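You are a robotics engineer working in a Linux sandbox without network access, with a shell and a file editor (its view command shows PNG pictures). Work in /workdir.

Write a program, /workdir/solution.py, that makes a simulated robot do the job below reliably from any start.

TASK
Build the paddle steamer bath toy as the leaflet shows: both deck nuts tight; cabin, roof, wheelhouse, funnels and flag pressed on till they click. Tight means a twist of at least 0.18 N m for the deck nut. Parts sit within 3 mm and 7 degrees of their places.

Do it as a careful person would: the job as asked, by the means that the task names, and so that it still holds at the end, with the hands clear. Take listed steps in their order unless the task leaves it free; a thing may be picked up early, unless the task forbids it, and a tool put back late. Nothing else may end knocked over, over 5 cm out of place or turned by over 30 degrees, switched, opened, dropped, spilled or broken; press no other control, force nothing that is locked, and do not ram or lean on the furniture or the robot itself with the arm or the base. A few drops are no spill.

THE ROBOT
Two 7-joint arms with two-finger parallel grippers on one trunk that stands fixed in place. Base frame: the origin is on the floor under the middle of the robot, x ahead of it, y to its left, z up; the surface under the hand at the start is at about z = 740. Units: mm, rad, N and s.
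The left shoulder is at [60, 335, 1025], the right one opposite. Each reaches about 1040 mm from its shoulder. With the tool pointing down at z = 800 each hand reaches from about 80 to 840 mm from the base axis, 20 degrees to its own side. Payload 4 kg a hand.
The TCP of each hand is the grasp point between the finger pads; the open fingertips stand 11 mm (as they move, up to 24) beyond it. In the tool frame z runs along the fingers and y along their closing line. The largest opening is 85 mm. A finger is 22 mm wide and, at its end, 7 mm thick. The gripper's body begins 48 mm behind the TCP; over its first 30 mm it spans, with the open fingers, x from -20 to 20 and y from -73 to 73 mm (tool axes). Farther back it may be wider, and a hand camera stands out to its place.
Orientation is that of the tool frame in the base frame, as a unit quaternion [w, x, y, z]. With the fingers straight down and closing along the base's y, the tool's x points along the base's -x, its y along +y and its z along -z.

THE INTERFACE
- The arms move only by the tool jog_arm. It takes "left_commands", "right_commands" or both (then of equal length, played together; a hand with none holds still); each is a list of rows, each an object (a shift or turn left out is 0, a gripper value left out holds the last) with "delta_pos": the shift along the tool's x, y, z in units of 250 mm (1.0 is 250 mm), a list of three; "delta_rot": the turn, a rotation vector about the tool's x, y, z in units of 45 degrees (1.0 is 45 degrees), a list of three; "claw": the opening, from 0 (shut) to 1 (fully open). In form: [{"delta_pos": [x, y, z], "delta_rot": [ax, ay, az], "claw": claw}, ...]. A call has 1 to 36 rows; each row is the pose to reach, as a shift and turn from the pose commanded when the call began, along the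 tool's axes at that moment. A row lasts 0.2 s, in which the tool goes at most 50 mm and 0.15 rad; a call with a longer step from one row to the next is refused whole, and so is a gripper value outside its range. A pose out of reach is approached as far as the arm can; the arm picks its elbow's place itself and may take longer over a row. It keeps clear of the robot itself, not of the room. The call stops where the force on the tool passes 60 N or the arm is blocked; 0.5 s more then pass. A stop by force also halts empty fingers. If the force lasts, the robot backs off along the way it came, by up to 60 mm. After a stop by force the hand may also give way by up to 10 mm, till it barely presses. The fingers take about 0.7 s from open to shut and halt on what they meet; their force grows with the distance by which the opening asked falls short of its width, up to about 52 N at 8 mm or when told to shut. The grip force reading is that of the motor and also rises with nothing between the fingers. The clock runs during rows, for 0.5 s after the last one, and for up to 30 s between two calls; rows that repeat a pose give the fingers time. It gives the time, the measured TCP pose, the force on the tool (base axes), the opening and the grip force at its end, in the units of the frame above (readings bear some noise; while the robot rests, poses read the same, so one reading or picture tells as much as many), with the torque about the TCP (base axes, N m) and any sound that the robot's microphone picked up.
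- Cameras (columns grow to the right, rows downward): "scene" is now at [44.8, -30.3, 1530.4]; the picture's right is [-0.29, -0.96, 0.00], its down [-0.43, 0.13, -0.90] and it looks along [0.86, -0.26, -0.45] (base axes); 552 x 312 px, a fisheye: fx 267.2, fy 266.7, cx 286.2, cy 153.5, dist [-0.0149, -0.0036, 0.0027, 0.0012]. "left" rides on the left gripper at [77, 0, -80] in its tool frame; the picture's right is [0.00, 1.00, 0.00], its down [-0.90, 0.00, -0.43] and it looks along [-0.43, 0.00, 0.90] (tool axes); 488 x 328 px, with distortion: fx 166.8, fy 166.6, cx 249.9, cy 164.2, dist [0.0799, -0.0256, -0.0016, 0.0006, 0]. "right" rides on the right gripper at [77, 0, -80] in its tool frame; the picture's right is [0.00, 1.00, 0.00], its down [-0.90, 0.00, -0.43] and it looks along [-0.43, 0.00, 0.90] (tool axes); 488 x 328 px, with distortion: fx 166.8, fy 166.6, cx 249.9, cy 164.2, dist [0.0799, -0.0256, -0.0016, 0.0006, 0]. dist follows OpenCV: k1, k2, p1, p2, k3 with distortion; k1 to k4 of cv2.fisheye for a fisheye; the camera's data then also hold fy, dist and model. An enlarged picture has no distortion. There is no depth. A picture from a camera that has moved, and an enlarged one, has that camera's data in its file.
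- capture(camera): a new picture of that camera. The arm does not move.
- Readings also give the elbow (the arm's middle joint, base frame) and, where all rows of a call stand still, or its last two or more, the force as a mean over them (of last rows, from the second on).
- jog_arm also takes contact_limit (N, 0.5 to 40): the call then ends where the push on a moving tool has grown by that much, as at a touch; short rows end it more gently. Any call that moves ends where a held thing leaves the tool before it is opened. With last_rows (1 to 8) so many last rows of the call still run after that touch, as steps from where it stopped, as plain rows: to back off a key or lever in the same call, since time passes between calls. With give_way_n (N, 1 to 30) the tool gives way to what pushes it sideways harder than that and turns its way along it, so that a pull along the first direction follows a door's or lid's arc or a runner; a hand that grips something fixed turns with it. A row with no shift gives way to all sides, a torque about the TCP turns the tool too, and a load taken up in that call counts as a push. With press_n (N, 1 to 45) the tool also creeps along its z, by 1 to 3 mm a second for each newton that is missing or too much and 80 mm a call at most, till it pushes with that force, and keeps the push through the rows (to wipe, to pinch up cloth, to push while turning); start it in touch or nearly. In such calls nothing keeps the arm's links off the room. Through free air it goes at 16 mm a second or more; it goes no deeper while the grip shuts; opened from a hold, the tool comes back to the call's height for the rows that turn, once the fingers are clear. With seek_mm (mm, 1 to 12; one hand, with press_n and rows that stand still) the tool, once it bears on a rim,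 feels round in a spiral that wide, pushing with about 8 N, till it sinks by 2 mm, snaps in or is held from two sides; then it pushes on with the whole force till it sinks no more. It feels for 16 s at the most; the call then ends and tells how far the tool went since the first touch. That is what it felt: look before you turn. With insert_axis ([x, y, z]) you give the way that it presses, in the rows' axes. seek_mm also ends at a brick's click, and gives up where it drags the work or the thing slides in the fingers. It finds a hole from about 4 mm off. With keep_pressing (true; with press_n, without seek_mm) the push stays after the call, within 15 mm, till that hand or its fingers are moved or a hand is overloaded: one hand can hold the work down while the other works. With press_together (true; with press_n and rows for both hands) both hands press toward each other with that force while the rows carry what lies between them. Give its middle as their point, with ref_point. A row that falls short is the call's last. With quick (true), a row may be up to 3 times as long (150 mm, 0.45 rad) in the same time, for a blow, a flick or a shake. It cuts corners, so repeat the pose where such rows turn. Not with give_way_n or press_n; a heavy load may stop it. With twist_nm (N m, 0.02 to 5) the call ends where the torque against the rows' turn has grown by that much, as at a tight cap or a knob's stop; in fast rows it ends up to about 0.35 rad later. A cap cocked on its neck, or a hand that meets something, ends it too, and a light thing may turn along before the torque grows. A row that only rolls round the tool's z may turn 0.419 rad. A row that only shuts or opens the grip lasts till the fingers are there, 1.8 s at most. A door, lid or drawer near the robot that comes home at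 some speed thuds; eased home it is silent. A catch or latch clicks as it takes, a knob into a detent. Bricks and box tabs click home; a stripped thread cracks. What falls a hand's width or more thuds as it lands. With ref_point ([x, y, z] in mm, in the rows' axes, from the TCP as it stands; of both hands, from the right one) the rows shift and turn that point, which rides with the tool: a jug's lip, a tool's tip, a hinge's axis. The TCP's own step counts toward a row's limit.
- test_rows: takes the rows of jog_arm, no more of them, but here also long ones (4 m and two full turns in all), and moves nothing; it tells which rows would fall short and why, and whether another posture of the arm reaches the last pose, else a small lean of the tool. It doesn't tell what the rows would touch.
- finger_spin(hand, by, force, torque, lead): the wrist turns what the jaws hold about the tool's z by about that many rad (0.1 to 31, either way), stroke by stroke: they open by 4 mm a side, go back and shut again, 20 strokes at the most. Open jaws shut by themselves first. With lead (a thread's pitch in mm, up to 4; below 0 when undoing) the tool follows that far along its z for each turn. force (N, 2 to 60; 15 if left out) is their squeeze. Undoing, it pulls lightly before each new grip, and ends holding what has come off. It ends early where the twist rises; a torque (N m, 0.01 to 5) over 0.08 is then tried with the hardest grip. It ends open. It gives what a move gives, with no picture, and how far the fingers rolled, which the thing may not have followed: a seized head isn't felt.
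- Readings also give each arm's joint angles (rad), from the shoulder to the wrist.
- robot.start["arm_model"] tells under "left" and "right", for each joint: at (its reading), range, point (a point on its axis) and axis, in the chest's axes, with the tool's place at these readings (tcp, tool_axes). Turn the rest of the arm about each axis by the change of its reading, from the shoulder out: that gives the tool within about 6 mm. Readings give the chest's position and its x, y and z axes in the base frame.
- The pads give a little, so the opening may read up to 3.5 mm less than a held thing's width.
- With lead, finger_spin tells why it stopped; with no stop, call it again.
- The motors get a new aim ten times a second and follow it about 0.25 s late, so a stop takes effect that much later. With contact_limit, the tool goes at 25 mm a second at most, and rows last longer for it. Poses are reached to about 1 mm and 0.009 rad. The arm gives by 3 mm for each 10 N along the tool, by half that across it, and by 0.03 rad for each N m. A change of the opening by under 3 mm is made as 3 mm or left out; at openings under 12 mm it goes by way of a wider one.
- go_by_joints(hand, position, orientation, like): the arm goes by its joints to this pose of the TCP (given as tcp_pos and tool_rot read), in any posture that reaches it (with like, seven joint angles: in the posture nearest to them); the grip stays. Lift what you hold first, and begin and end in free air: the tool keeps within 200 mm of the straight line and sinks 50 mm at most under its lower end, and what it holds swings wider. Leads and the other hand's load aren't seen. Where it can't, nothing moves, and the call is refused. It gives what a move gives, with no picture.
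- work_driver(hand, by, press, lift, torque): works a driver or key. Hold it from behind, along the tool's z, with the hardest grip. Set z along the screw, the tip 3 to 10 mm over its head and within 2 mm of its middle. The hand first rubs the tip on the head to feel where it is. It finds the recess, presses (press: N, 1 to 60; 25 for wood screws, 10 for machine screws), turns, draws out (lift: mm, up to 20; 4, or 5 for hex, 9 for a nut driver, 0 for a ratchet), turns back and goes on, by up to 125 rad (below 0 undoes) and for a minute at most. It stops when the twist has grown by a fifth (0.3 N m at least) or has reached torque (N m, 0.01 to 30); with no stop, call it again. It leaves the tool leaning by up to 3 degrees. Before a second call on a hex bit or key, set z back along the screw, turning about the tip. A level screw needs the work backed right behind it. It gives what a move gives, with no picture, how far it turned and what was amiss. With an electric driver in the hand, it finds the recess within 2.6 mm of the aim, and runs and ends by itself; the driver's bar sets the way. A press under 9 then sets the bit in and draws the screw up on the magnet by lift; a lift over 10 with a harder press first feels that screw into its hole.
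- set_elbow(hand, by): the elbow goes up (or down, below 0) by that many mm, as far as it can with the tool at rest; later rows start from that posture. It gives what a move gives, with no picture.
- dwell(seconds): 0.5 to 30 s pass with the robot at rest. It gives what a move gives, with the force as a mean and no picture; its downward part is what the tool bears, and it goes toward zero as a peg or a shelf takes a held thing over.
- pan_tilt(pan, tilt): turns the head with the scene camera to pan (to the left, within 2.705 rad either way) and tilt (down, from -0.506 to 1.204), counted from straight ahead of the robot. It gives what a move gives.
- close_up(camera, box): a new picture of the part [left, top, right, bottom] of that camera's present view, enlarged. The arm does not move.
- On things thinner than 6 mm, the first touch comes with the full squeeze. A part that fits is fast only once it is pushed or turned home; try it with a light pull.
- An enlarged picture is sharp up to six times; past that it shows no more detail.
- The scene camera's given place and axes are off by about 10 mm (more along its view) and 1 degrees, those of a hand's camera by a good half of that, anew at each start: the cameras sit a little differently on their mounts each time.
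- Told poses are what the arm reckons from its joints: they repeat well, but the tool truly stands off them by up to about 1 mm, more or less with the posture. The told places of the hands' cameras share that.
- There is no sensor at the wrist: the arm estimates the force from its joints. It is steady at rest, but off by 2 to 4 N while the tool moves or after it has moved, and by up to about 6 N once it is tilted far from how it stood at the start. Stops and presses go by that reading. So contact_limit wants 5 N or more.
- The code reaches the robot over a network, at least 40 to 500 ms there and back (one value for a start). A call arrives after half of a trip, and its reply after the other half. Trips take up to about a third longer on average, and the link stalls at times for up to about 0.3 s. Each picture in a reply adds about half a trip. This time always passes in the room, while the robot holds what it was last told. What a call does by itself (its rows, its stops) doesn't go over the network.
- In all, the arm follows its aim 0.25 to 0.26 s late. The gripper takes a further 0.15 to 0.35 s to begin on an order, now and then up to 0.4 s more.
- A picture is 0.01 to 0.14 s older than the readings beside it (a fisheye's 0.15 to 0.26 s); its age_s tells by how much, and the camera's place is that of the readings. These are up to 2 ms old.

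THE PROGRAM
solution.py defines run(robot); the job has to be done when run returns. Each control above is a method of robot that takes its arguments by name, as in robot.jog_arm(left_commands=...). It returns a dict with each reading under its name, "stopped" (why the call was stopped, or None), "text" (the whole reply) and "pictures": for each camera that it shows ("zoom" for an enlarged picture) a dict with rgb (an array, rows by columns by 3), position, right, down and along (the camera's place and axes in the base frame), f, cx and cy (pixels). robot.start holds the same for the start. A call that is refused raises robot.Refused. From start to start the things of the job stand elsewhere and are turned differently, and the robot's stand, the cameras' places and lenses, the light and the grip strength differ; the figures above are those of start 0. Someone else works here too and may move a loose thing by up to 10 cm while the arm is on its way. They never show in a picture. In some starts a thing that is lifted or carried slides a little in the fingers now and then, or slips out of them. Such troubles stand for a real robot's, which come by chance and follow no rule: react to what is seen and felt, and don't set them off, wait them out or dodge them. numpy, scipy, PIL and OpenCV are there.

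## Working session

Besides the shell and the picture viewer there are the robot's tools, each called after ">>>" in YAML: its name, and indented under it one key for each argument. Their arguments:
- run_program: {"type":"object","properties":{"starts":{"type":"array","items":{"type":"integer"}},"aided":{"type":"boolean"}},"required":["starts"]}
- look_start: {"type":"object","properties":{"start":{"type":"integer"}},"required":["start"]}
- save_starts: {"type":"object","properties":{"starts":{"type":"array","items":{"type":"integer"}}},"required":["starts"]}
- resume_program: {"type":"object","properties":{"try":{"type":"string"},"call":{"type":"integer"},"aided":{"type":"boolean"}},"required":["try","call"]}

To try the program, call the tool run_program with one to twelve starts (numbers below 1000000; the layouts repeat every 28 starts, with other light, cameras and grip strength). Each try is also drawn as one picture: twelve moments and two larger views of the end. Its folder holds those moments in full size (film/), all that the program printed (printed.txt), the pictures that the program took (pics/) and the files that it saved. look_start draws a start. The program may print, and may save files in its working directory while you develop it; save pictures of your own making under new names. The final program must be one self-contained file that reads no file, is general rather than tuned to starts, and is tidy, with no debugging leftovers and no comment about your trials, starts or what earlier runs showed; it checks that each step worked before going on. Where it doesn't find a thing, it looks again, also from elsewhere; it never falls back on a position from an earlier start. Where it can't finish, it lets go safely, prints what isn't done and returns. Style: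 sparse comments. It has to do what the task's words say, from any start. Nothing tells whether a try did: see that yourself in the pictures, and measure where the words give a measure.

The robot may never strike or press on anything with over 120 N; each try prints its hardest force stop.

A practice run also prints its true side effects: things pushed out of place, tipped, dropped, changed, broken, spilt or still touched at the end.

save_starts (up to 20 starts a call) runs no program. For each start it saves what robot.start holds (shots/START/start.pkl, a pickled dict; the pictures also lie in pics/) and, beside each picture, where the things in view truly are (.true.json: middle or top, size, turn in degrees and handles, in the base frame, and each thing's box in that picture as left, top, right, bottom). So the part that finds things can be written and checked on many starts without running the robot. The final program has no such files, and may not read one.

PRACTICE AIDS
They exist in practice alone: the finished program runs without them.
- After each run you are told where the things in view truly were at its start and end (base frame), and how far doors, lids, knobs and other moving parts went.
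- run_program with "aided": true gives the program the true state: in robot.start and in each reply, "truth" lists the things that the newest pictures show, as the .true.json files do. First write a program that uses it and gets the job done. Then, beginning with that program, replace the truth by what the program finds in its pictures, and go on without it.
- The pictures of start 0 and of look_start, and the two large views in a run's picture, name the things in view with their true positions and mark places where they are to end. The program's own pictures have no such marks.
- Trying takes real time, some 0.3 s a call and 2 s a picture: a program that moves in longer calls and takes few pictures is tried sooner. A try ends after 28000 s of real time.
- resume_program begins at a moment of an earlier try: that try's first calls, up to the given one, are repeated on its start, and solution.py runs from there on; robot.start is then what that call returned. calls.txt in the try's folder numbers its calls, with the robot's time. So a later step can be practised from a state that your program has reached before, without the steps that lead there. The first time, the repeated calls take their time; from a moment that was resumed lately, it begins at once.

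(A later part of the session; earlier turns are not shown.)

```bash
cd /workdir && cat src/a_geom.py src/b_parts.py
```

```text
"""Builds the paddle steamer bath toy with two arms.

Every part has a model made of convex solids. The models serve to find the parts in the
pictures, to measure them on the table and in the fingers, and to plan clear grasps.
"""
import collections
import functools
import itertools
import re

import cv2
import numpy as np
from scipy.optimize import least_squares
from scipy.spatial import ConvexHull, KDTree
from scipy.spatial.transform import Rotation

inv = np.linalg.inv
norm = np.linalg.norm


# ---------------------------------------------------------------- poses

def shift(x=0.0, y=0.0, z=0.0):
    pose = np.eye(4)
    pose[:3, 3] = x, y, z
    return pose


def twist(vector):
    """Pose from three shifts (mm) and a rotation vector (rad)."""
    pose = shift(*vector[:3])
    pose[:3, :3] = cv2.Rodrigues(np.array(vector[3:6], float))[0]
    return pose


def untwist(pose):
    return np.r_[pose[:3, 3], Rotation.from_matrix(pose[:3, :3]).as_rotvec()]


def rx(degrees):
    return twist([0, 0, 0, np.radians(degrees), 0, 0])


def ry(degrees):
    return twist([0, 0, 0, 0, np.radians(degrees), 0])


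def rz(degrees):
    return twist([0, 0, 0, 0, 0, np.radians(degrees)])


def apply(pose, points):
    return np.asarray(points, float) @ pose[:3, :3].T + pose[:3, 3]


def unit(v):
    return v / np.maximum(norm(v, axis=-1, keepdims=True), 1e-12)


def wrap(degrees):
    return (degrees + 180) % 360 - 180


def heading(v):
    return np.degrees(np.arctan2(v[1], v[0]))


def angle(a, b):
    return np.degrees(np.arccos(np.clip(np.dot(a, b), -1, 1)))


def lean(pose):
    return angle(pose[:3, 2], [0, 0, 1])


def turn_between(a, b):
    return np.degrees(np.arccos(np.clip((np.sum(a[:3, :3] * b[:3, :3]) - 1) / 2, -1, 1)))


def about(point, pose):
    return shift(*point) @ pose @ inv(shift(*point))


def alike(a, b, mm, degrees):
    return norm((a - b)[:3, 3]) < mm and turn_between(a, b) < degrees


def ramp(x, low, high):
    return np.clip((x - low) / (high - low), 0, 1)


# ---------------------------------------------------------------- models

def grid(*axes):
    return np.array(list(itertools.product(*axes)), float)


def box(x0, x1, y0, y1, z0, z1):
    return grid((x0, x1), (y0, y1), (z0, z1))


def ring(radius, z, x=0.0, y=0.0, sides=28):
    a = np.arange(sides) * 2 * np.pi / sides
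    return np.c_[x + radius * np.cos(a), y + radius * np.sin(a), np.full(sides, float(z))]


def lathe(profile, x=0.0, y=0.0):
    return np.vstack([ring(radius, z, x, y) for radius, z in profile])


def rod(radius, z0, z1, x=0.0, y=0.0):
    return lathe([(radius, z0), (radius, z1)], x, y)


def level(outline, z):
    return np.c_[outline, np.full(len(outline), float(z))]


class Model:
    """Convex solids, each (colour, corners), and marks, each (colour, loop).

    A mark is the rim of a hole or a patch. It runs anticlockwise as seen from outside,
    and its colour is the one around it. A solid without a colour is not looked for in pictures.
    """

    def __init__(self, solids, marks=(), spacing=2.0, rounding=0.0):
        self.solids, self.marks = solids, marks
        self.rounding = np.broadcast_to(rounding, len(solids))
        self.corners = np.vstack([points for _, points in solids])
        hulls = [ConvexHull(points) for _, points in solids]
        planes = [h.equations[np.unique(h.equations.round(4) + 0.0, axis=0, return_index=True)[1]] for h in hulls]
        self.planes = np.vstack(planes)
        self.first = np.cumsum([0] + [len(p) for p in planes[:-1]])
        self.centre, self.half = (self.corners.min(0) + self.corners.max(0)) / 2, np.ptp(self.corners, axis=0) / 2
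        self.radius = norm(self.corners - self.centre, axis=1).max()
        self._sample_edges(hulls, spacing)
        self.cloud = self._sample_faces(hulls, max(3.0, spacing))

    def _sample_edges(self, hulls, spacing):
        edges = []
        for (colour, points), hull, rounding in zip(self.solids, hulls, self.rounding):
            normals = hull.equations[:, :3]
            for i, k in zip(*np.nonzero(hull.neighbors > np.arange(len(normals))[:, None])):
                j = hull.neighbors[i, k]
                if normals[i] @ normals[j] < 0.9995:
                    edges.append((*points[np.delete(hull.simplices[i], k)], normals[i], normals[j], colour, False, rounding))
        for colour, loop in self.marks:
            normal = unit(np.cross(loop[1] - loop[0], loop[2] - loop[1]))
            for a, b in zip(loop, np.roll(loop, -1, 0)):
                edges.append((a, b, normal, unit(np.cross(normal, b - a)), colour, True, 0))
        a, b, n1, n2, colour, mark, rounding = map(np.array, zip(*edges))
        count = np.maximum(1, np.round(norm(b - a, axis=1) / spacing)).astype(int)
        i = np.repeat(np.arange(len(a)), count)
        points = a[i] + (b - a)[i] * np.concatenate([(np.arange(n) + 0.5) / n for n in count])[:, None]
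        exposed = np.ones(len(i), bool)
        for n, other in ((n1[i], n2[i]), (n2[i], n1[i])):
            inward = unit(n * np.sum(n * other, 1, keepdims=True) - other)
            exposed &= self.distance(points + 0.3 * inward + 0.05 * n) > 0.01
        keep = (exposed | mark[i]) & np.array([c is not None for c in colour])[i]
        i = i[keep]
        self.points, self.tangents, self.lengths = points[keep], unit(b - a)[i], (norm(b - a, axis=1) / count)[i]
        self.n1, self.n2, self.colours, self.is_mark = n1[i], n2[i], colour[i], mark[i]
        cosines = np.sum(self.n1 * self.n2, 1, keepdims=True)
        self.sharp, self.fillets = cosines[:, 0] < 0.6, rounding[i, None]
        self.cores = self.points - self.fillets * (self.n1 + self.n2) / np.maximum(1 + cosines, 0.5)

    def _sample_faces(self, hulls, spacing):
        cloud = [self.corners]
        for hull in hulls:
            for a, b, c in hull.points[hull.simplices]:
                u, v = np.meshgrid(np.linspace(0, 1, 2 + int(norm(b - a) / spacing)),
                                   np.linspace(0, 1, 2 + int(norm(c - a) / spacing)))
                inside = u + v <= 1.001
                cloud.append(a + np.outer(u[inside], b - a) + np.outer(v[inside], c - a))
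        cloud = np.vstack(cloud)
        return cloud[np.unique(np.round(cloud / spacing), axis=0, return_index=True)[1]]

    def distance(self, points):
        """Lower bound of each point's distance from the model, below zero inside it."""
        heights = (batch @ self.planes[:, :3].T + self.planes[:, 3] for batch in np.array_split(points, 1 + len(points) // 500))
        return np.concatenate([np.maximum.reduceat(h, self.first, axis=1).min(1) for h in heights])

    def clearance(self, pose, cloud, enough):
        local = (cloud - pose[:3, 3]) @ pose[:3, :3]
        near = local[(np.abs(local - self.centre) < self.half + enough).all(1)]
        return min(enough, self.distance(near).min()) if len(near) else enough

    def hides(self, points, eye, grow=-0.03):
        if len(points) > 500:
            eye = np.broadcast_to(eye, points.shape)
            return np.concatenate([self.hides(points[i:i + 500], eye[i:i + 500], grow) for i in range(0, len(points), 500)])
        heights = points @ self.planes[:, :3].T + self.planes[:, 3] - grow
        rates = (eye - points) @ self.planes[:, :3].T + 1e-9
        t = -heights / rates
        enter = np.maximum.reduceat(np.where(rates < 0, t, 0), self.first, axis=1)
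        leave = np.minimum.reduceat(np.where(rates > 0, t, 1), self.first, axis=1)
        return (np.maximum(enter, 0) < np.minimum(leave, 1)).any(1)

    def edges_seen(self, eye, most=1500):
        """Indices of the edge samples seen from eye, and which of them are outlines."""
        sight = unit(eye - self.points)
        d1, d2 = np.sum(sight * self.n1, 1), np.sum(sight * self.n2, 1)
        outline = (d1 * d2 < 0) & ~self.is_mark
        crease = np.where(self.is_mark, d1 > 0.15, self.sharp & (np.minimum(d1, d2) > 0.15))
        i = np.nonzero(outline | crease)[0]
        i = i[::1 + len(i) // most]
        i = i[~self.hides(self.points[i], eye)]
        return i, outline[i] | self.is_mark[i]


def tip(opening):
    """How far the fingertips stand beyond the TCP."""
    return np.sqrt(57 ** 2 - (opening / 2 - 6) ** 2) - 33


@functools.lru_cache(None)
def gripper(opening):
    y, z = opening / 2, tip(opening)
    finger = [box(-11, 11, y, y + 7, z - 37.5, z), box(-9, 9, y + 1, y + 13.5, z - 42, z - 6),
              box(-14, 14, y + 1, y + 32, z - 62, z - 42),
              np.vstack([box(-14, 14, y + 18, y + 32, z - 55, z - 43), box(-14, 14, 48 + y / 5, 64 + y / 5, -85, -62)]),
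              np.vstack([box(-20, 20, y + 1, y + 15, z - 48, z - 36), box(-20, 20, 5, 22, -80, -70)])]
    body = [np.vstack([box(-20, 20, -25, 25, -80, -62), box(-24, 24, -44, 44, -100, -82)]), rod(40, -140, -93),
            rod(47, -350, -138), box(-58, -33, -22, 22, -122, -77), box(35, 102, -17, 17, -120, -82),
            box(35, 88, -48, 48, -168, -133)]
    return Model([(None, p) for p in finger + [p * [1, -1, 1] for p in finger] + body], spacing=12)


# ---------------------------------------------------------------- the kit (x runs from bow to stern)

def inset(outline, by):
    ahead = unit(np.roll(outline, -1, 0) - outline)[:, ::-1] * [-1, 1]
    behind = np.roll(ahead, 1, 0)
    return outline + (ahead + behind) * by / (1 + np.sum(ahead * behind, 1, keepdims=True))


def walls(bottom, top, height, thickness):
    ribs = np.stack([level(bottom, 0), level(inset(bottom, thickness), 0),
                     level(top, height), level(inset(top, thickness), height)], 1)
    return [np.vstack(pair) for pair in zip(ribs, np.roll(ribs, -1, 0))]


def on_side(azimuth, distance, loop):
    return apply(rz(azimuth) @ shift(0, -distance) @ rx(90), loop)


HALF_PLAN = np.array([(-125, 16), (-100, 32), (-65, 45), (110, 45), (130, 35), (140, 16)], float)
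PLAN = np.vstack([[(-140, 0)], HALF_PLAN * [1, -1], HALF_PLAN[::-1]])
STUDS, MAST_X = (-72, 102), -111


def hull_model():
    keel = PLAN * [0.83, 0.86]
    red = [np.vstack([level(keel, 0), level(keel + (PLAN - keel) / 7, 6)]), rod(7.4, 24, 40, 149)]
    for wall in walls(keel, PLAN, 42, 4.1):
        if np.ptp(wall[:, 0]) < 100:
            red.append(wall)
            continue
        fore, aft = wall[wall[:, 0] < 0], wall[wall[:, 0] > 0]
        notch = [fore * [0, 1, 1] + [x, 0, 0] for x in (25.5, 34.5)]
        sill = [np.vstack([rib[:2], rib[:2] + (rib[2:] - rib[:2]) * 29 / 42]) for rib in notch]
        red += [np.vstack([fore, notch[0]]), np.vstack([aft, notch[1]]), np.vstack(sill)]
    for s in (1, -1):
        red += [box(-56.5, 10.5, 18.4 * s, 21.5 * s, 1, 14), box(-23 + 30.4 * s, -23 + 33.5 * s, -21.5, 21.5, 1, 14)]
    red += [rod(6.1, 1, 42, x) for x in STUDS]
    studs = [("white", lathe([(4.1, 42), (4.1, 57.5), (3, 60)], x)) for x in STUDS]
    return Model([("red", p) for p in red] + studs, [("red", ring(4.65, 40, 149))], 3)


def tray(name, colour, fixtures):
    turns = np.radians([90 * corner + step for corner in range(4) for step in (1, 30, 60, 89)])
    circle = np.c_[np.cos(turns), np.sin(turns)]
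    outline = np.sign(circle) * [127, 102] + 18 * circle
    model = Model([(colour, np.vstack([level(inset(outline, 2), 0), level(outline, 11)]))], spacing=5)
    model.sharp[:] = False
    rim = [(colour, p) for p in walls(outline, outline, 11, 4)]
    return Kind(name, model, yaws=30, obstacle=Model(rim + [(None, p) for p in fixtures], spacing=3))


def pinch(centre, width, depth, frames=(np.eye(4),), cost=0.0, final=True, tilts=range(0, 360, 10)):
    """Grasps across the y of each frame, at each tilt, with the fingertips depth beyond centre.

    Only a final grasp may put the part in its place.
    """
    back = shift(0, 0, depth - tip(width))
    return [Grasp(shift(*centre) @ frame @ ry(tilt) @ rx(180) @ rz(flip) @ back, width, cost, final)
            for frame in frames for tilt in tilts for flip in (0, 180)]


def improvised_grasps(model, pose, floor):
    """Grasps from above on any two opposed bulges of a part as it lies."""
    points = apply(pose, np.vstack([model.cloud, model.points]))
    grasps = []
    for spin, roll in itertools.product(range(0, 180, 10), (0, -8, 8)):
        frame = shift(*apply(pose, model.centre)[:2], floor) @ rz(heading(pose[:3, np.argmin(np.abs(pose[2, :3]))]) + spin) @ rx(roll)
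        local = apply(inv(frame), points)
        for aside, height in itertools.product(range(-28, 29, 4), (0.3, 3, 5.5, 8, 12)):
            beyond = np.maximum(np.abs(local[:, 0] - aside) - 10, height + 1 - local[:, 2])
            between, nearby = local[beyond < 0], local[beyond < 2.5, 1]
            if len(between) < 10:
                continue
            low, high = between[:, 1].min(), between[:, 1].max()
            one, other = (between[np.abs(between[:, 1] - side) < 0.5, ::2] for side in (low, high))
            skew = max(norm(one[:, None] - other, axis=2).min() / (high - low + 1), (low - nearby.min()) / 3, (nearby.max() - high) / 3)
            if 7 < high - low < 72 and skew < 0.25:
                width = round(high - low)
                tool = inv(pose) @ frame @ shift(aside, (low + high) / 2, height + tip(width)) @ rx(180)
                cost = 1.5 + 8 * skew + abs(aside) / 20 + 2 * ramp(between[:, 2].max() - height, 8, 2)
                grasps += [Grasp(tool @ flip, width, cost, False) for flip in HALF_TURN]
    return grasps


class Kind:
    """A sort of thing. turns leave it unchanged; each of downs may point down when it rests."""

    def __init__(self, name, model, turns=(np.eye(4),), downs=((0, 0, -1),), grasps=(), yaws=180, obstacle=None):
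        self.name, self.model, self.turns, self.grasps, self.yaws = name, model, np.array(turns), grasps, yaws
        self.obstacle = obstacle or model
        self.paint = model.solids[0][0]
        self.rests = []
        for down in downs:
            rest = twist(np.r_[0, 0, 0, Rotation.align_vectors([[0, 0, -1]], [down])[0].as_rotvec()])
            self.rests.append(shift(*-apply(rest, model.centre)[:2], -apply(rest, model.corners)[:, 2].min()) @ rest)

    def resting_poses(self, step):
        """The different ways to rest at the origin, step degrees apart."""
        poses = []
        for rest in self.rests:
            folds = np.sum((rest @ self.turns @ inv(rest))[:, 2, 2] > 0.999)
            span = 360 / folds if folds < 8 else step
            poses += [rz(yaw) @ rest for yaw in np.arange(0, span - 1e-6, step) if abs(wrap(yaw)) <= self.yaws]
        return poses

    def rests_as_usual(self, pose):
        return np.max((self.rests[0] @ self.turns)[:, 2, :3] @ pose[2, :3]) > 0.9

    def steady(self, rest):
        corners = apply(rest, self.model.corners)
        return np.ptp(corners[corners[:, 2] < 0.6, :2], axis=0).max() > 0.45 * corners[:, 2].max()

    def settled(self, pose, floor):
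        """The resting pose closest to pose."""
        ups = np.vstack([(rest @ self.turns)[:, 2, :3] for rest in self.rests]) @ pose[:3, :3].T
        up, centre = ups[np.argmax(ups[:, 2])], apply(pose, self.model.centre)
        pose = twist(np.r_[centre, unit(np.cross(up, [0, 0, 1])) * np.arccos(min(up[2], 1))]) @ shift(*-centre) @ pose
        return shift(z=floor - apply(pose, self.model.corners)[:, 2].min()) @ pose

    def matched(self, pose, other):
        """Like nearest, but a round part is spun to match exactly."""
        pose = self.nearest(pose, other)
        return pose @ rz(heading((inv(pose) @ other)[:3, 0])) if len(self.turns) >= len(ROUND) else pose

    def nearest(self, pose, other):
        """Of the poses that look like pose, the one turned least from other."""
        poses = pose @ self.turns
        return poses[np.argmax(np.sum(poses[:, :3, :3] * other[:3, :3], (1, 2)))]


Grasp = collections.namedtuple("Grasp", "tool width cost final")
TRAY_FLOOR = 4
ROUND = [rz(a) for a in range(0, 360, 15)]
ACROSS = ROUND[:12]
HALF_TURN = [rz(0), rz(180)]
END_OR_SIDE = [(0, 0, -1), (1, 0, 0), (0, 0, 1)]
ANY_FACE = [(0, 0, -1), (0, 1, 0), (1, 0, 0), (0, 0, 1)]

MAST_HOLDER = (40, -88)
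GREEN_TRAY = tray("green tray", "tray", [
    rod(7, 1, 18, *MAST_HOLDER), rod(7, 1, 40, -98, -86), rod(3, 1, 18, -45, -30), rod(4, 1, 11, -108, -34)])
GREY_TRAY = tray("grey tray", "grey", [box(x - 10, x + 10, y - 2, y + 2, 1, 10) for x in (-12, 102) for y in (-77, -43)])
LEAFLET = Kind("leaflet", Model([("white", apply(ry(30), box(0, 3, -210, 210, 3, 95)))], spacing=6), yaws=30, obstacle=Model(
    [(None, np.vstack([box(2, 195, -217, 217, 0, 1), box(155, 195, -217, 217, 264, 265)]))], spacing=6))

HULL = Kind("hull", hull_model(), grasps=[
    g for s in (1, -1) for g in pinch((6, 41.5 * s, 32), 4, 10, [rx(-8.5 * s)])])
BALLAST = Kind(
    "ballast block", Model([("grey", box(-30, 30, -18, 18, -13, 13))], rounding=0.8),
    HALF_TURN + [rx(180), ry(180)], ANY_FACE[:3],
    pinch((0, 0, 0), 36, 2) + pinch((0, 0, 0), 26, 2, [rx(90)], 1, False))
AXLE = Kind(
    "paddle wheel axle", Model([("yellow", rod(28.7, 46.8, 67)), ("yellow", rod(28.7, -67, -46.8)),
                                ("white", rod(4.1, -69, 69)), ("white", rod(8.1, -24, 24))]),
    ROUND + [turn @ rx(180) for turn in ROUND], [(1, 0, 0), (0, 0, -1)], pinch((0, 0, 0), 16, 10, ACROSS))
DECK = Kind(
    "deck", Model([("cream", np.vstack([level(inset(PLAN, -0.45), z) for z in (3.5, 4)])), ("cream", box(-31, 61.4, -22.2, 22.2, 3.6, 16)),
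                   ("cream", rod(7.6, 3.6, 20, MAST_X)), (None, np.vstack([level(PLAN, z) for z in (0, 3.2)]))],
                  [("cream", ring(4.4, 4, x)) for x in STUDS] + [("cream", ring(4.3, 20, MAST_X))], 3, (0, 0.8, 0, 0)),
    grasps=pinch((15, 0, 10), 44, 4.5) + pinch((-15, 0, 10), 44, 4.5, cost=1))
NUT = Kind(
    "deck nut", Model([("blue", lathe([(13.45, 0), (13.45, 12), (11, 16.4)]))], [("blue", ring(4.5, 0)[::-1])], 1.5),
    ROUND, END_OR_SIDE, pinch((0, 0, 7), 27, 3, ACROSS) + pinch((0, 0, 10), 27, 2.3, ACROSS, 2))
CABIN = Kind(
    "cabin", Model([("white", box(-50, 50, -26, 26, 0, 30)), ("white", box(-46.1, 46.1, -22.2, 22.2, 2, 36))],
                   [("yellow", on_side(a, 26.4, ring(5, 0, x, 18, 16))) for a in (0, 180) for x in (-33, -11, 11, 33)],
                   rounding=(1.8, 0.3)),
    HALF_TURN, ANY_FACE,
    pinch((0, 0, 16), 52, 6) + pinch((30, 0, 16), 52, 6, cost=1) + pinch((-30, 0, 16), 52, 6, cost=1)
    + pinch((0, 0, 16.3), 57.7, 3.6, [rx(20), rx(-20)], 3, False))
ROOF = Kind(
    "cabin roof", Model([("blue", box(-50, 50, -26, 26, 0, 11)), ("blue", box(-44.1, -22.9, -12.5, 12.5, 2, 19))]
                        + [("blue", lathe([(8, 2), (8, 19.5), (7, 21)], x)) for x in (2, 34)], rounding=(1.5, 1, 0, 0)),
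    downs=[(0, 0, -1), (0, 0, 1)],
    grasps=pinch((0, 0, 6), 52, 4.5) + pinch((25, 0, 6), 52, 4.5, cost=1) + pinch((-25, 0, 6), 52, 4.5, cost=1)
    + pinch((2, 0, 16), 16, 3.5, ACROSS[::3], 2))
WHEELHOUSE = Kind(
    "wheelhouse", Model([("yellow", box(-14, 14, -16, 16, 0, 26))],
                        [("yellow", on_side(a + b, d, level([(-w, 13), (w, 13), (w, 22), (-w, 22)], 0.2)))
                         for a, d, w in ((0, 16, 10), (90, 14, 12)) for b in (0, 180)], 1.5, 2),
    HALF_TURN, ANY_FACE,
    pinch((0, 0, 13), 32, 6) + pinch((0, 0, 13), 28, 6, [rz(90)]) + pinch((0, 0, 13), 26, 6, [rx(90)], 1, False)
    + pinch((0, 0, 13), 39, 6, [rz(15), rz(-15)], 3, False) + pinch((0, 0, 13), 36, 6, [rz(75), rz(105)], 3, False))
FUNNEL = Kind(
    "funnel", Model([("red", rod(11.4, 0, 34.8)), ("dark", rod(12.05, 34.8, 44))],
                    [("dark", ring(8.4, 44)), ("red", ring(8.4, 0)[::-1])], 1.5),
    ROUND, END_OR_SIDE,
    pinch((0, 0, 22), 23, 7, ACROSS) + pinch((0, 0, 33), 24, 7, ACROSS, 0.5) + pinch((0, 0, 22), 23, 3.5, ACROSS, 2))
MAST = Kind(
    "mast", Model([("white", rod(6.2, 15, 60.2)), ("white", lathe([(4.1, 60.2), (4.1, 81.6), (3.4, 82.6)])),
                   ("white", lathe([(3.1, 82.6), (3.1, 97), (2.4, 98)])), ("white", lathe([(3.3, 0), (4.1, 1), (4.1, 15)]))], spacing=1.5),
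    ROUND, END_OR_SIDE[:2], pinch((0, 0, 48), 12, 5, ACROSS))
BASKET = Kind(
    "lookout basket", Model([("red", lathe([(10, 0), (12, 2.2), (12.15, 14)]))], [("red", ring(10.1, 14)), ("red", ring(4.5, 0)[::-1])], 1.5),
    ROUND, END_OR_SIDE, pinch((0, 0, 7), 24, 4.5, ACROSS) + pinch((0, 0, 10.5), 24, 3, ACROSS, 0.7))
FLAG = Kind(
    "flag", Model([("green", lathe([(6.15, 0), (6.15, 19.1), (4.15, 22)])),
                   ("green", np.array([(x, y, z) for y in (1, -1) for x, z in ((5, 4), (5, 20), (26, 12))], float))],
                  [("green", ring(3.4, 0)[::-1])], 1.2),
    downs=[(0, 0, -1), (0.2, 0.98, 0), (0.2, -0.98, 0)],
    grasps=pinch((0, 0, 12), 12, 6) + [
        g for s in (1, -1) for g in pinch((0, 0, 12), 12, 1.4, [rz(90 - 23 * s), rz(90 - 27 * s)], 1, tilts=[-90 * s])])
RUDDER = Kind(
    "rudder", Model([("yellow", lathe([(7.25, 0), (7.25, 14.1), (4.9, 16.1)])), ("yellow", lathe([(2.9, -18), (4.05, -16.7), (4.05, 1)])),
                     ("yellow", box(9.6, 29.9, -1.8, 1.8, -33.8, 2)), ("yellow", box(4, 16, -1.8, 1.8, 0.5, 7))], (), 1.5, (0, 0, 0.9, 0.4)),
    downs=[(0, 0, -1), (0.18, 0.98, 0), (0.18, -0.98, 0)],
    grasps=pinch((1, 0, 12), 14, 2.5) + [
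        g for s in (1, -1) for g in pinch((0, 0, 19.3), 14, 5, [rz(90 - 10.2 * s)], 1, tilts=[-90 * s, -80 * s])])
SPOT = Kind("spot to press on", Model([("white", box(-1, 1, -1, 1, -3, -1))]), grasps=[
    Grasp(turn @ ry(tilt) @ shift(-9 * bool(tilt)) @ rx(180) @ flip @ shift(z=-tip(0)), 0, 0, True)
    for turn in ROUND for tilt in range(0, 41, 10) for flip in HALF_TURN])

# entry: how far above its place a part first meets its host. askew: how else it may be set on, to be righted afterwards.
Step = collections.namedtuple("Step", "kind place host entry fastening askew", defaults=(None, ()))
STEPS = [
    Step(BALLAST, shift(-23, 0, 18), HULL, 9),
    Step(AXLE, shift(30, 0, 33) @ rx(90), HULL, 38),
    Step(DECK, shift(0, 0, 42.3), HULL, 18),
    Step(NUT, shift(STUDS[1], 0, 46.4), HULL, 14, "screw"),
    Step(NUT, shift(STUDS[0], 0, 46.4), HULL, 14, "screw"),
    Step(CABIN, shift(15, 0, 46.7), DECK, 12, "click"),
    Step(ROOF, shift(15, 0, 77.1), CABIN, 6, "click"),
    Step(WHEELHOUSE, shift(-19, 0, 88.2), ROOF, 8, "click"),
    Step(FUNNEL, shift(17, 0, 88.2), ROOF, 10, "click"),
    Step(FUNNEL, shift(49, 0, 88.2), ROOF, 10, "click"),
    Step(MAST, shift(MAST_X, 0, 47.3), DECK, 15),
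    Step(BASKET, shift(MAST_X, 0, 107.4), MAST, 38),
    Step(FLAG, shift(MAST_X, 0, 129.3), MAST, 15.4, "click", ROUND[1:]),
    Step(RUDDER, shift(149, 0, 40), HULL, 18, None, [shift(z=8) @ rz(a) for a in range(-105, 106, 15)]),
]
```

```bash
cd /workdir && cat src/d_robot.py src/e_plan.py
```

```text
# ---------------------------------------------------------------- the robot

HAND_CAMERA = shift(77, 0, -80) @ ry(-25.6) @ rz(90)
UPPER_ARM, FOREARM, HAND = 420.8, 314.4, 309.5
JOINT_LIMITS = np.array([3.054, 2.199, 3.054, 2.53, 3.054, 2.042, 3.054])
WIDE_OPEN = 85


class Setback(Exception):
    """Something didn't work out. Looking again and retrying may help."""


class Link:
    """The robot, its latest readings, and the catches it has heard take."""

    def __init__(self, robot):
        self.robot, self.state = robot, dict(robot.start)
        self.clicked, self.catches = False, 0

    def __call__(self, control, **arguments):
        try:
            reply = getattr(self.robot, control)(**arguments)
        except self.robot.Refused as refusal:
            raise Setback(f"{control} was refused: {refusal}") from refusal
        self.state.update(reply)
        sounds = "".join(re.findall("heard:.*", reply["text"]))
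        clicks = len(re.findall("snap|click", sounds))
        self.clicked |= clicks > 0
        self.catches += clicks - sounds.count("pop")
        return reply


class Camera:
    def __init__(self, link, name):
        self.link, self.name, self.lens = link, name, link.state["pictures"][name]
        self.mount, self.gains = np.eye(4), np.ones(3)

    def picture(self, middle, half):
        size = np.array(self.lens["rgb"].shape[1::-1])
        middle = np.clip(middle, half + 0.5, size - half - 0.5)
        return self.link("close_up", camera=self.name, box=np.r_[middle - half, middle + half].tolist())["pictures"]["zoom"]

    def view(self, picture):
        return View(picture, self.mount, self.gains)

    def balance(self, view, points, tint):
        """Sets the colour gains from points that mostly have that tint."""
        colours = sample(view.rgb, view.project(points)[None])[0][view.shows(points)]
        if len(colours) > 20:
            seen = np.median(colours / (colours.mean(1, keepdims=True) + 1e-3), 0)
            self.gains = self.gains * tint / np.clip(seen, 0.8, 1.25)


def spins(axis, angles):
    i, j = (axis + 1) % 3, (axis + 2) % 3
    matrices = np.zeros((*angles.shape, 3, 3))
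    matrices[..., axis, axis] = 1
    matrices[..., i, i] = matrices[..., j, j] = np.cos(angles)
    matrices[..., j, i], matrices[..., i, j] = np.sin(angles), -np.sin(angles)
    return matrices


class Arm:
    def __init__(self, link, name):
        self.link, self.name, self.side = link, name, 1 if name == "left" else -1
        self.shoulder = np.array([60, 330 * self.side, 1025])
        self.parking = shift(250, 520 * self.side, 1000) @ rz(30 * self.side) @ rx(180)
        self.camera = Camera(link, name)
        self.part = self.hold = self.way_back = self.other = None
        self.steadying = False

    def read(self, name):
        return np.array(self.link.state[f"{self.name}_{name}"], float)

    @property
    def tool(self):
        return twist(np.r_[self.read("tcp_pos"), Rotation.from_quat(np.roll(self.read("tool_rot"), -1)).as_rotvec()])

    @property
    def opening(self):
        return float(self.read("opening"))

    @property
    def shape(self):
        return gripper(int(np.clip(self.opening, 0, WIDE_OPEN)))

    def postures(self, tools):
        """For each tool pose: how awkward it is (inf when out of reach), and the best joint angles."""
        wrist = tools[:, :3, 3] - HAND * tools[:, :3, 2] - self.shoulder
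        span = np.clip(norm(wrist, axis=1, keepdims=True), 200, 734)
        ahead = unit(wrist)
        up = unit([0, 0, 1] - ahead * ahead[:, 2:])
        along = (UPPER_ARM ** 2 - FOREARM ** 2 + span ** 2) / (2 * span)
        swivel = np.radians(np.arange(-20, 71, 15))[:, None, None]
        elbow = ahead * along + np.sqrt(UPPER_ARM ** 2 - along ** 2) * (
            up * np.cos(swivel) + np.cross(up, ahead) * self.side * np.sin(swivel))
        q1, q2 = np.arctan2(elbow[..., 1], elbow[..., 0]), np.arccos(elbow[..., 2] / UPPER_ARM)
        frame = spins(2, q1) @ spins(1, q2)
        forearm = ((ahead * span - elbow)[..., None, :] @ frame)[..., 0, :]
        q3, q4 = np.arctan2(forearm[..., 1], forearm[..., 0]), np.arccos(forearm[..., 2] / FOREARM)
        rest = np.swapaxes(frame @ spins(2, q3) @ spins(1, q4), -1, -2) @ (tools[:, :3, :3] * [-1, -1, 1])
        q5, q6 = np.arctan2(rest[..., 1, 2], rest[..., 0, 2]), np.arccos(np.clip(rest[..., 2, 2], -1, 1))
        q7 = np.arctan2(rest[..., 2, 1], -rest[..., 2, 0])
        joints = np.stack([-self.side * q1, q2, self.side * q3, q4, self.side * q5, q6, self.side * q7], -1)
        room = JOINT_LIMITS - np.abs(joints)
        cost = (0.7 * (swivel[..., 0] - 0.2) ** 2 + 5 * np.sum(np.maximum(0.6 - room, 0) ** 2, -1) + 0.1 * q5 ** 2
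                + 1.5 * ramp(q4, 0.6, 0.2) ** 2 + 1.5 * ramp(q6, 0.5, 0.1))
        cost[(room.min(-1) < 0.12) | (q4 < 0.2)] = np.inf
        return cost.min(0), joints[cost.argmin(0), np.arange(len(tools))]

    def within_reach(self, tool):
        wrist = tool[:3, 3] - HAND * tool[:3, 2] - self.shoulder
        excess = max(0, norm(wrist[:2]) - np.sqrt(max(731.7 ** 2 - wrist[2] ** 2, 0)))
        return shift(*-excess * unit(wrist[:2])) @ tool

    def drawn_back(self, tool):
        """Pointing down with much the same spin, high up and at an easy distance."""
        facing = heading(tool[:3, 3] - HAND * tool[:3, 2] - self.shoulder)
        return shift(*self.shoulder) @ rz(facing) @ shift(450) @ rz(np.clip(self._chart(tool)[6] - facing, -150, 150)) @ rx(180)

    def _chart(self, tool):
        """Place, lean and spin. The spin jumps only where the last joint can't pass."""
        swing = unit(np.cross([0, 0, -1], tool[:3, 2])) * np.radians(180 - lean(tool))
        facing = heading(tool[:3, 3] - HAND * tool[:3, 2] - self.shoulder)
        spin = heading(twist(np.r_[0, 0, 0, -swing])[:3, :3] @ tool[:3, 0])
        return np.r_[tool[:3, 3], swing, facing + wrap(spin - facing)]

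    def spin_to(self, tool):
        return self._chart(tool)[6] - self._chart(self.tool)[6]

    def path(self, *stops, pace=45.0):
        """Rows through the stops, easing into and out of each."""
        poses = []
        for start, end in zip(stops, stops[1:]):
            a, b = self._chart(start), self._chart(end)
            if alike(start, end, 120, 12):
                b[6] = a[6] + wrap(b[6] - a[6])
            count = int(1.6 * max(norm(b[:3] - a[:3]) / pace, (norm(b[3:6] - a[3:6]) + np.radians(abs(b[6] - a[6]))) / 0.148)) + 1
            for share in (1 - np.cos(np.arange(1, count + 1) * np.pi / count)) / 2:
                c = a + (b - a) * share
                poses.append(twist(c) @ rz(c[6]) @ rx(180))
        return poses

    def _rows(self, origin, poses, opening=None):
        claw = {} if opening is None else {"claw": float(np.clip(opening / WIDE_OPEN, 0, 1))}
        changes = [untwist(inv(origin) @ pose) for pose in poses]
        for before, change in zip(changes, changes[1:]):
            if norm((change - before)[3:]) > np.pi:
                change[3:] -= 2 * np.pi * unit(change[3:])
        return {f"{self.name}_commands": [
            {"delta_pos": (c[:3] / 250).tolist(), "delta_rot": (c[3:] * 4 / np.pi).tolist(), **claw} for c in changes]}

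    def can_follow(self, poses):
        poses = poses[::-(1 + len(poses) // 36)][::-1]
        return "fall short" not in self.link("test_rows", **self._rows(self.tool, poses))["text"]

    def jog(self, poses, opening=None, **options):
        """Moves through the poses and tells why it stopped early, if it did."""
        origin = self.tool
        for i in range(0, len(poses), 36):
            stopped = self.link("jog_arm", **self._rows(origin, poses[i:i + 36], opening), **options)["stopped"]
            if stopped:
                return stopped
            origin = poses[i:i + 36][-1]
        return None

    def glide(self, *stops, pace=45.0):
        stopped = self.jog(self.path(self.tool, *stops, pace=pace) + [stops[-1]] * 2)
        if stopped or norm(self.read("wrist_force")) > 13:
            raise Setback(f"the {self.name} arm {stopped or 'has met something'}")

    def rise(self, by):
        self.ease_off()
        self.glide(shift(z=by) @ self.tool, pace=20)

    def feel(self, way, force):
        """Moves along way till it meets that much force, and tells how far it got."""
        start, count = self.tool, int(min(norm(way) / 2.5, 33)) + 1
        self.jog([shift(*np.multiply(way, min(i, count) / count)) @ start for i in range(1, count + 2)], contact_limit=force)
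        return (self.tool - start)[:3, 3] @ unit(np.array(way, float))

    def _pressing_way(self):
        """Down, and a little towards the shoulder, since the arm gives outwards under load."""
        return unit(np.r_[0.2 * unit((self.shoulder - self.tool[:3, 3])[:2]), -1])

    def press(self, force, **options):
        way = [0, 0, -1] if "seek_mm" in options else self._pressing_way()
        self.jog([self.tool] * 10, press_n=force, insert_axis=(way @ self.tool[:3, :3]).tolist(), **options)

    def deepen(self, force):
        """Changes the push by about that much."""
        self.jog([shift(*0.65 * force * share * self._pressing_way()) @ self.tool for share in (0.3, 0.7, 1, 1)])

    def ease_off(self):
        for _ in range(3):
            if self.read("wrist_force")[2] > 7:
                self.deepen(-self.read("wrist_force")[2])

    def grip(self, opening):
        self.jog([self.tool] * 2, opening)
        return self.opening

    def wind_back(self):
        """Rolls the wrist to where it has half a turn ahead of it."""
        self.jog([self.tool @ rz(a) for a in np.linspace(0, -90 - self.side * np.degrees(self.read("joint angles")[6]), 13)])

    def swing_to(self, tool, detours=2):
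        try:
            self.link("go_by_joints", hand=self.name, position=tool[:3, 3].tolist(), like=self.postures(tool[None])[1][0].tolist(),
                      orientation=np.roll(Rotation.from_matrix(tool[:3, :3]).as_quat(), 1).tolist())
        except Setback:
            if not detours:
                raise
            way = self.path(self.tool, tool)
            for stop in (self.within_reach(shift(z=50) @ way[len(way) // 2]), tool):
                self.swing_to(stop, detours - 1)

    def look(self, points, margin=8.0):
        """A view that frames the points."""
        lens = self.camera.lens
        local = apply(inv(self.tool @ HAND_CAMERA @ self.camera.mount), points)
        local = np.vstack([local + [s * margin, s * margin, 0] for s in (1, -1)])
        flat = np.clip(local[:, :2] / np.maximum(local[:, 2:], 1), [-1.35, -0.95], [1.35, 0.95])
        matrix = np.array([[lens["f"], 0, lens["cx"]], [0, lens["fy"], lens["cy"]], [0, 0, 1]])
        pixels = cv2.projectPoints(level(flat, 1), np.zeros(3), np.zeros(3), matrix, np.array(lens["dist"], float))[0][:, 0]
        size = np.array(lens["rgb"].shape[1::-1])
        half = size / 2 * np.clip(np.max(np.ptp(pixels, axis=0) / size), 1 / 6, 0.99)
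        view = self.camera.view(self.camera.picture((pixels.min(0) + pixels.max(0)) / 2, half))
        view.tool = view.told @ inv(HAND_CAMERA)
        view.blockers = [(self.shape, view.tool), (self.other.shape, self.other.tool)]
        return view


# ---------------------------------------------------------------- what lies where, and how to move it

HOVER, BERTH_GAP = 50, 12
FOOTPRINT = Model([(None, p) for p in (np.vstack([level(PLAN, 0), level(PLAN, 60)]), box(1, 59, -69, 69, 0, 60),
                                       box(135, 180, -12, 12, 0, 60))], spacing=9)


class Part:
    def __init__(self, kind):
        self.kind, self.pose, self.lost_at, self.failed_grasps = kind, None, None, []
        # Once the part is on the boat: where it belongs, and whether it has clicked or is tight.
        self.seat, self.fast = None, False

    @property
    def centre(self):
        return apply(self.pose, self.kind.model.centre)

    @property
    def corners(self):
        return apply(self.pose, self.kind.model.corners)

    def lose(self):
        self.lost_at, self.pose, self.seat = self.centre, None, None


class Bench:
    def __init__(self):
        self.top, self.area = 740.0, np.array([480.0, 1080, -680, 680])
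        self.leaflet, self.boat = Part(LEAFLET), Part(HULL)
        self.trays = [Part(GREEN_TRAY), Part(GREY_TRAY)]
        self.loose = [Part(step.kind) for step in sorted(STEPS, key=lambda step: -step.kind.model.radius)]
        self.built, self.berth = [(HULL, np.eye(4))], None

    def floor(self, point):
        inside = any(within(apply(inv(t.pose), point), (-143, 143, -118, 118)) for t in self.trays if t.pose is not None)
        return self.top + TRAY_FLOOR * inside

    def ground(self, model, pose):
        """The floor under a part, taken from the part itself where it rests on it."""
        floor, lowest = self.floor(apply(pose, model.centre)), apply(pose, model.corners)[:, 2].min()
        return lowest if lowest < floor + 2.5 else floor

    def things(self, *without):
        return [(p.kind.obstacle, p.pose) for p in [self.leaflet, self.boat, *self.trays, *self.loose]
                if p.pose is not None and p not in without]

    def cloud(self, *without):
        return np.vstack([apply(pose, model.cloud) for model, pose in self.things(*without)] + [np.zeros((1, 3))])

    def move_boat(self, pose):
        change, self.boat.pose = pose @ inv(self.boat.pose), pose
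        for part in self.loose:
            if part.seat is not None:
                part.pose, part.seat = change @ part.pose, change @ part.seat

    def attach(self, part, place):
        self.loose.remove(part)
        self.built.insert(0 if part.kind is DECK else len(self.built), (part.kind, place))
        # Parts with play say nothing about where the boat is.
        solids = [(None if kind in (AXLE, BALLAST) else colour, apply(at, p)) for kind, at in self.built for colour, p in kind.model.solids]
        marks = [(colour, apply(at, p)) for kind, at in self.built for colour, p in kind.model.marks]
        grasps = [g._replace(tool=at @ g.tool) for kind, at in self.built if kind in (BALLAST, DECK, CABIN) for g in kind.grasps]
        rounding = np.concatenate([kind.model.rounding for kind, _ in self.built])
        self.boat.kind = Kind("boat", Model(solids, marks, 3, rounding), grasps=grasps)

    def place_of(self, kind):
        return next(place for built, place in self.built if built is kind)

    def berths(self, left, right):
        """Places for the hull where each arm can work on its end, each with its cost."""
        scenery = KDTree(self.cloud(self.boat, *self.loose)[:, :2])
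        middle = self.area[2:].mean()
        berths = []
        for x, y, yaw in itertools.product(range(65, 190, 15), range(-130, 131, 10), range(-150, -74, 15)):
            pose = shift(self.area[0] + x, middle + y, self.boat.pose[2, 3]) @ rz(yaw)
            outline = apply(pose, FOOTPRINT.cloud)[:, :2]
            spots = apply(pose, [(x, 0, 0) for x in (MAST_X, *STUDS, 15)])
            far_left, far_right = (norm((spots - arm.shoulder)[:, :2], axis=1) for arm in (left, right))
            if outline[:, 0].min() < self.area[0] - 5 or max(*far_left[:2], far_right[2], min(far_left[3], far_right[3])) > 685:
                continue
            gap = scenery.query(outline, distance_upper_bound=30)[0].min()
            if gap > 10:
                gaps = np.array([*self.gaps(pose).values(), 60])
                berths.append((pose, ramp(far_right, 640, 780) @ [1, 1, 2, 2] + ramp(far_left[3], 640, 780) + ((yaw + 120) / 45) ** 2
                               + ramp(gap, 25, 10) + 3 * ramp(gaps.min(), 55, 10) + 3 * np.sum(gaps < BERTH_GAP)
                               + 1.5 * ramp(spots[:, 0].min() - self.area[0], 100, 40) + ramp(far_left[0], 650, 685)))
        if not berths:
            raise Setback("there is no room for the hull")
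        return sorted(berths, key=lambda berth: berth[1])[:60]

    def gaps(self, berth):
        return {p: FOOTPRINT.clearance(berth, apply(p.pose, p.kind.model.cloud[::5]), 60) for p in self.loose if p.pose is not None}

    def in_the_way(self, berth):
        return [part for part, gap in self.gaps(berth).items() if gap < BERTH_GAP]

    def free_spots(self, part, arms, berth):
        """A few roomy places off the berth to put a part down, each with its cost."""
        places = grid(np.arange(self.area[0] + 60, 760, 10), range(-450, 451, 10), [0])
        cloud = np.vstack([self.cloud(part), apply(berth, FOOTPRINT.cloud)])
        room = KDTree(cloud[:, :2]).query(places[:, :2])[0] - part.kind.model.radius
        elbow_room = KDTree(cloud[cloud[:, 2] > self.top + 25, :2]).query(places[:, :2])[0]
        cost = np.where(room > 5, 2 * ramp(room, 30, 5) + 1.5 * ramp(elbow_room, 130, 30) + ramp(places[:, 0] - self.area[0], 120, 60), np.inf)
        far = [norm((places - arm.shoulder)[:, :2], axis=1) for arm in arms]
        spots = []
        for reach in (np.maximum(*far), far[1], far[1], far[0]):
            best = np.argmin(cost + 3 * ramp(reach, 600, 850))
            if np.isfinite(cost[best]):
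                spots.append((shift(*places[best, :2], self.floor(places[best])), cost[best]))
                cost[norm(places - places[best], axis=1) < 70] = np.inf
        return spots


Move = collections.namedtuple("Move", "cost arm grasp target opening release final")


class Planner:
    """Chooses the arm, the grasp and the target for moving one part."""

    def __init__(self, bench, arms, part, most_slant=93, keep_off=(), more_grasps=()):
        self.bench, self.arms, self.part, self.kind, self.most_slant = bench, arms, part, part.kind, most_slant
        self.cloud = np.vstack([bench.cloud(part), *keep_off])
        self.grasps = [*self.kind.grasps, *more_grasps]
        self.tools, self.widths, self.costs, self.finals = map(np.array, zip(*self.grasps))
        self.rooms, self.encloses = {}, functools.cache(self._encloses)

    def effort(self, arm, tools, widths, floor):
        """Cost of tool poses as far as the arm and the surface go."""
        cost = np.full(len(tools), np.inf)
        fine = np.zeros(len(tools), bool)
        for width in set(widths):
            corners = gripper(width + 6).corners
            heights = tools[widths == width, 2, :3] @ corners.T - np.where(corners[:, 2] < -30, 6, 0.1)
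            fine[widths == width] = heights.min(1) + (tools[:, 2, 3] - floor)[widths == width] > 0
        fine &= (tools[:, 2, 2] < -np.cos(np.radians(self.most_slant))) & (np.abs(tools[:, 2, 1]) < 0.5)
        if fine.any():
            tools, again = np.unique(tools[fine].round(4) + 0.0, axis=0, return_inverse=True)
            strain = np.maximum(arm.postures(tools)[0], arm.postures(shift(z=HOVER) @ tools)[0])
            slant = 1.2 * np.arccos(-tools[:, 2, 2]) + 1.5 * np.maximum(-tools[:, 2, 0], 0) + 4 * np.abs(tools[:, 2, 1])
            cost[fine] = (strain + slant)[again.ravel()]
        return cost

    def room(self, tool, width):
        """Cost of having things close by the fingers, and the opening that suits."""
        key = (width, *tool.round(3).ravel())
        if key not in self.rooms:
            shut = gripper(width + 1).clearance(tool, self.cloud, 5)
            free, opening = 0, width
            for gap in (7, 4.5, 2.5, 1.5):
                if shut > 0.5 and free < min(gap, 4):
                    wider = min(width + 2 * gap, WIDE_OPEN)
                    free, opening = max((free, opening), (gripper(wider).clearance(tool, self.cloud, min(gap, 5)), wider))
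            self.rooms[key] = (4 * ramp(free, 5, 0.5) ** 2 if free > 0.5 else np.inf), opening
        return self.rooms[key]

    def _encloses(self, index):
        return gripper(self.widths[index] + 4).clearance(self.tools[index], self.kind.model.cloud, 1) > 0.6

    def options(self, source, targets, final):
        """Rows of (least cost, arm, grasp, target, turn), cheapest first."""
        poses, extras = map(np.array, zip(*targets))
        floors = np.array([self.bench.ground(self.kind.model, pose) for pose in [*poses, source]])
        rows = [np.zeros((0, 5))]
        for a, arm in enumerate(self.arms):
            picks = source @ self.tools
            cost = self.effort(arm, picks, self.widths, floors[-1]) + np.where(self.finals | (not final), self.costs, np.inf)
            for known, extra in [(arm.tool, -0.4)] + [(tool, 3) for tool in self.part.failed_grasps]:
                cost += extra * ((np.sum(picks[:, :3, :3] * known[:3, :3], (1, 2)) > 2.97) & (norm((picks - known)[:, :2, 3], axis=1) < 15))
            usable = (g for g in np.argsort(cost)
                      if np.isfinite(cost[g]) and self.encloses(g) and np.isfinite(self.room(picks[g], self.widths[g])[0]))
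            usable = np.fromiter(itertools.islice(usable, 100), int)
            g, t, k = (i.ravel() for i in np.meshgrid(usable, range(len(poses)), range(len(self.kind.turns))))
            total = cost[g] + extras[t] + self.effort(arm, poses[t] @ self.kind.turns[k] @ self.tools[g], self.widths[g], floors[t])
            rows.append(np.c_[total, np.full(len(g), a), g, t, k][np.isfinite(total)])
        rows = np.vstack(rows)
        return rows[np.argsort(rows[:, 0])]

    def best(self, source, targets, final=True, onward=lambda index: 0, limit=np.inf):
        move = None
        for least, *indices in self.options(source, targets, final) if targets else ():
            if least >= limit:
                break
            a, g, t, k = map(int, indices)
            grasp, target = self.grasps[g], targets[t][0] @ self.kind.turns[k]
            tight, opening = self.room(source @ grasp.tool, grasp.width)
            if least + tight < limit and least + tight + onward(t) < limit:
                cramped, release = self.room(target @ grasp.tool, grasp.width)
                if least + tight + cramped + onward(t) < limit:
                    limit = least + tight + cramped + onward(t)
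                    move = Move(limit, self.arms[a], grasp, target, opening, release, final)
        return move

    def straight_to(self, target):
        return self.best(self.part.pose, [(target, 0)])

    def off(self, berth, onward=lambda pose: 0, limit=np.inf):
        """The best move to a free spot off the berth, if any. onward: the cost of going on from a pose."""
        bench, part = self.bench, self.part
        as_it_lies = shift(*-part.centre[:2], -part.corners[:, 2].min()) @ part.pose
        rests = [(rest, 3) for rest in self.kind.resting_poses(45) if self.kind.steady(rest)]
        rests += [(shift(z=2) @ turn @ as_it_lies, 6) for turn in ROUND[::3]]
        stages = [(spot @ rest, cost + extra) for spot, cost in bench.free_spots(part, self.arms, berth) for rest, extra in rests]
        floor = max(bench.floor(part.centre), part.corners[:, 2].min())
        planner = Planner(bench, self.arms, part, more_grasps=improvised_grasps(self.kind.model, part.pose, floor))
        return planner.best(part.pose, stages, False, functools.cache(lambda index: onward(stages[index][0])), limit)

    def towards(self, targets):
        """The move to one of the targets, or to a stop on the way that allows a better grasp."""
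        direct = self.best(self.part.pose, targets)
        if direct and direct.cost < 8 or self.kind is HULL:
            return direct

        def onward(pose):
            move = self.best(pose, targets)
            return move.cost if move else 20 + lean(pose @ inv(targets[0][0])) / 10

        return self.off(self.bench.boat.pose, onward, direct.cost if direct else np.inf) or direct
```

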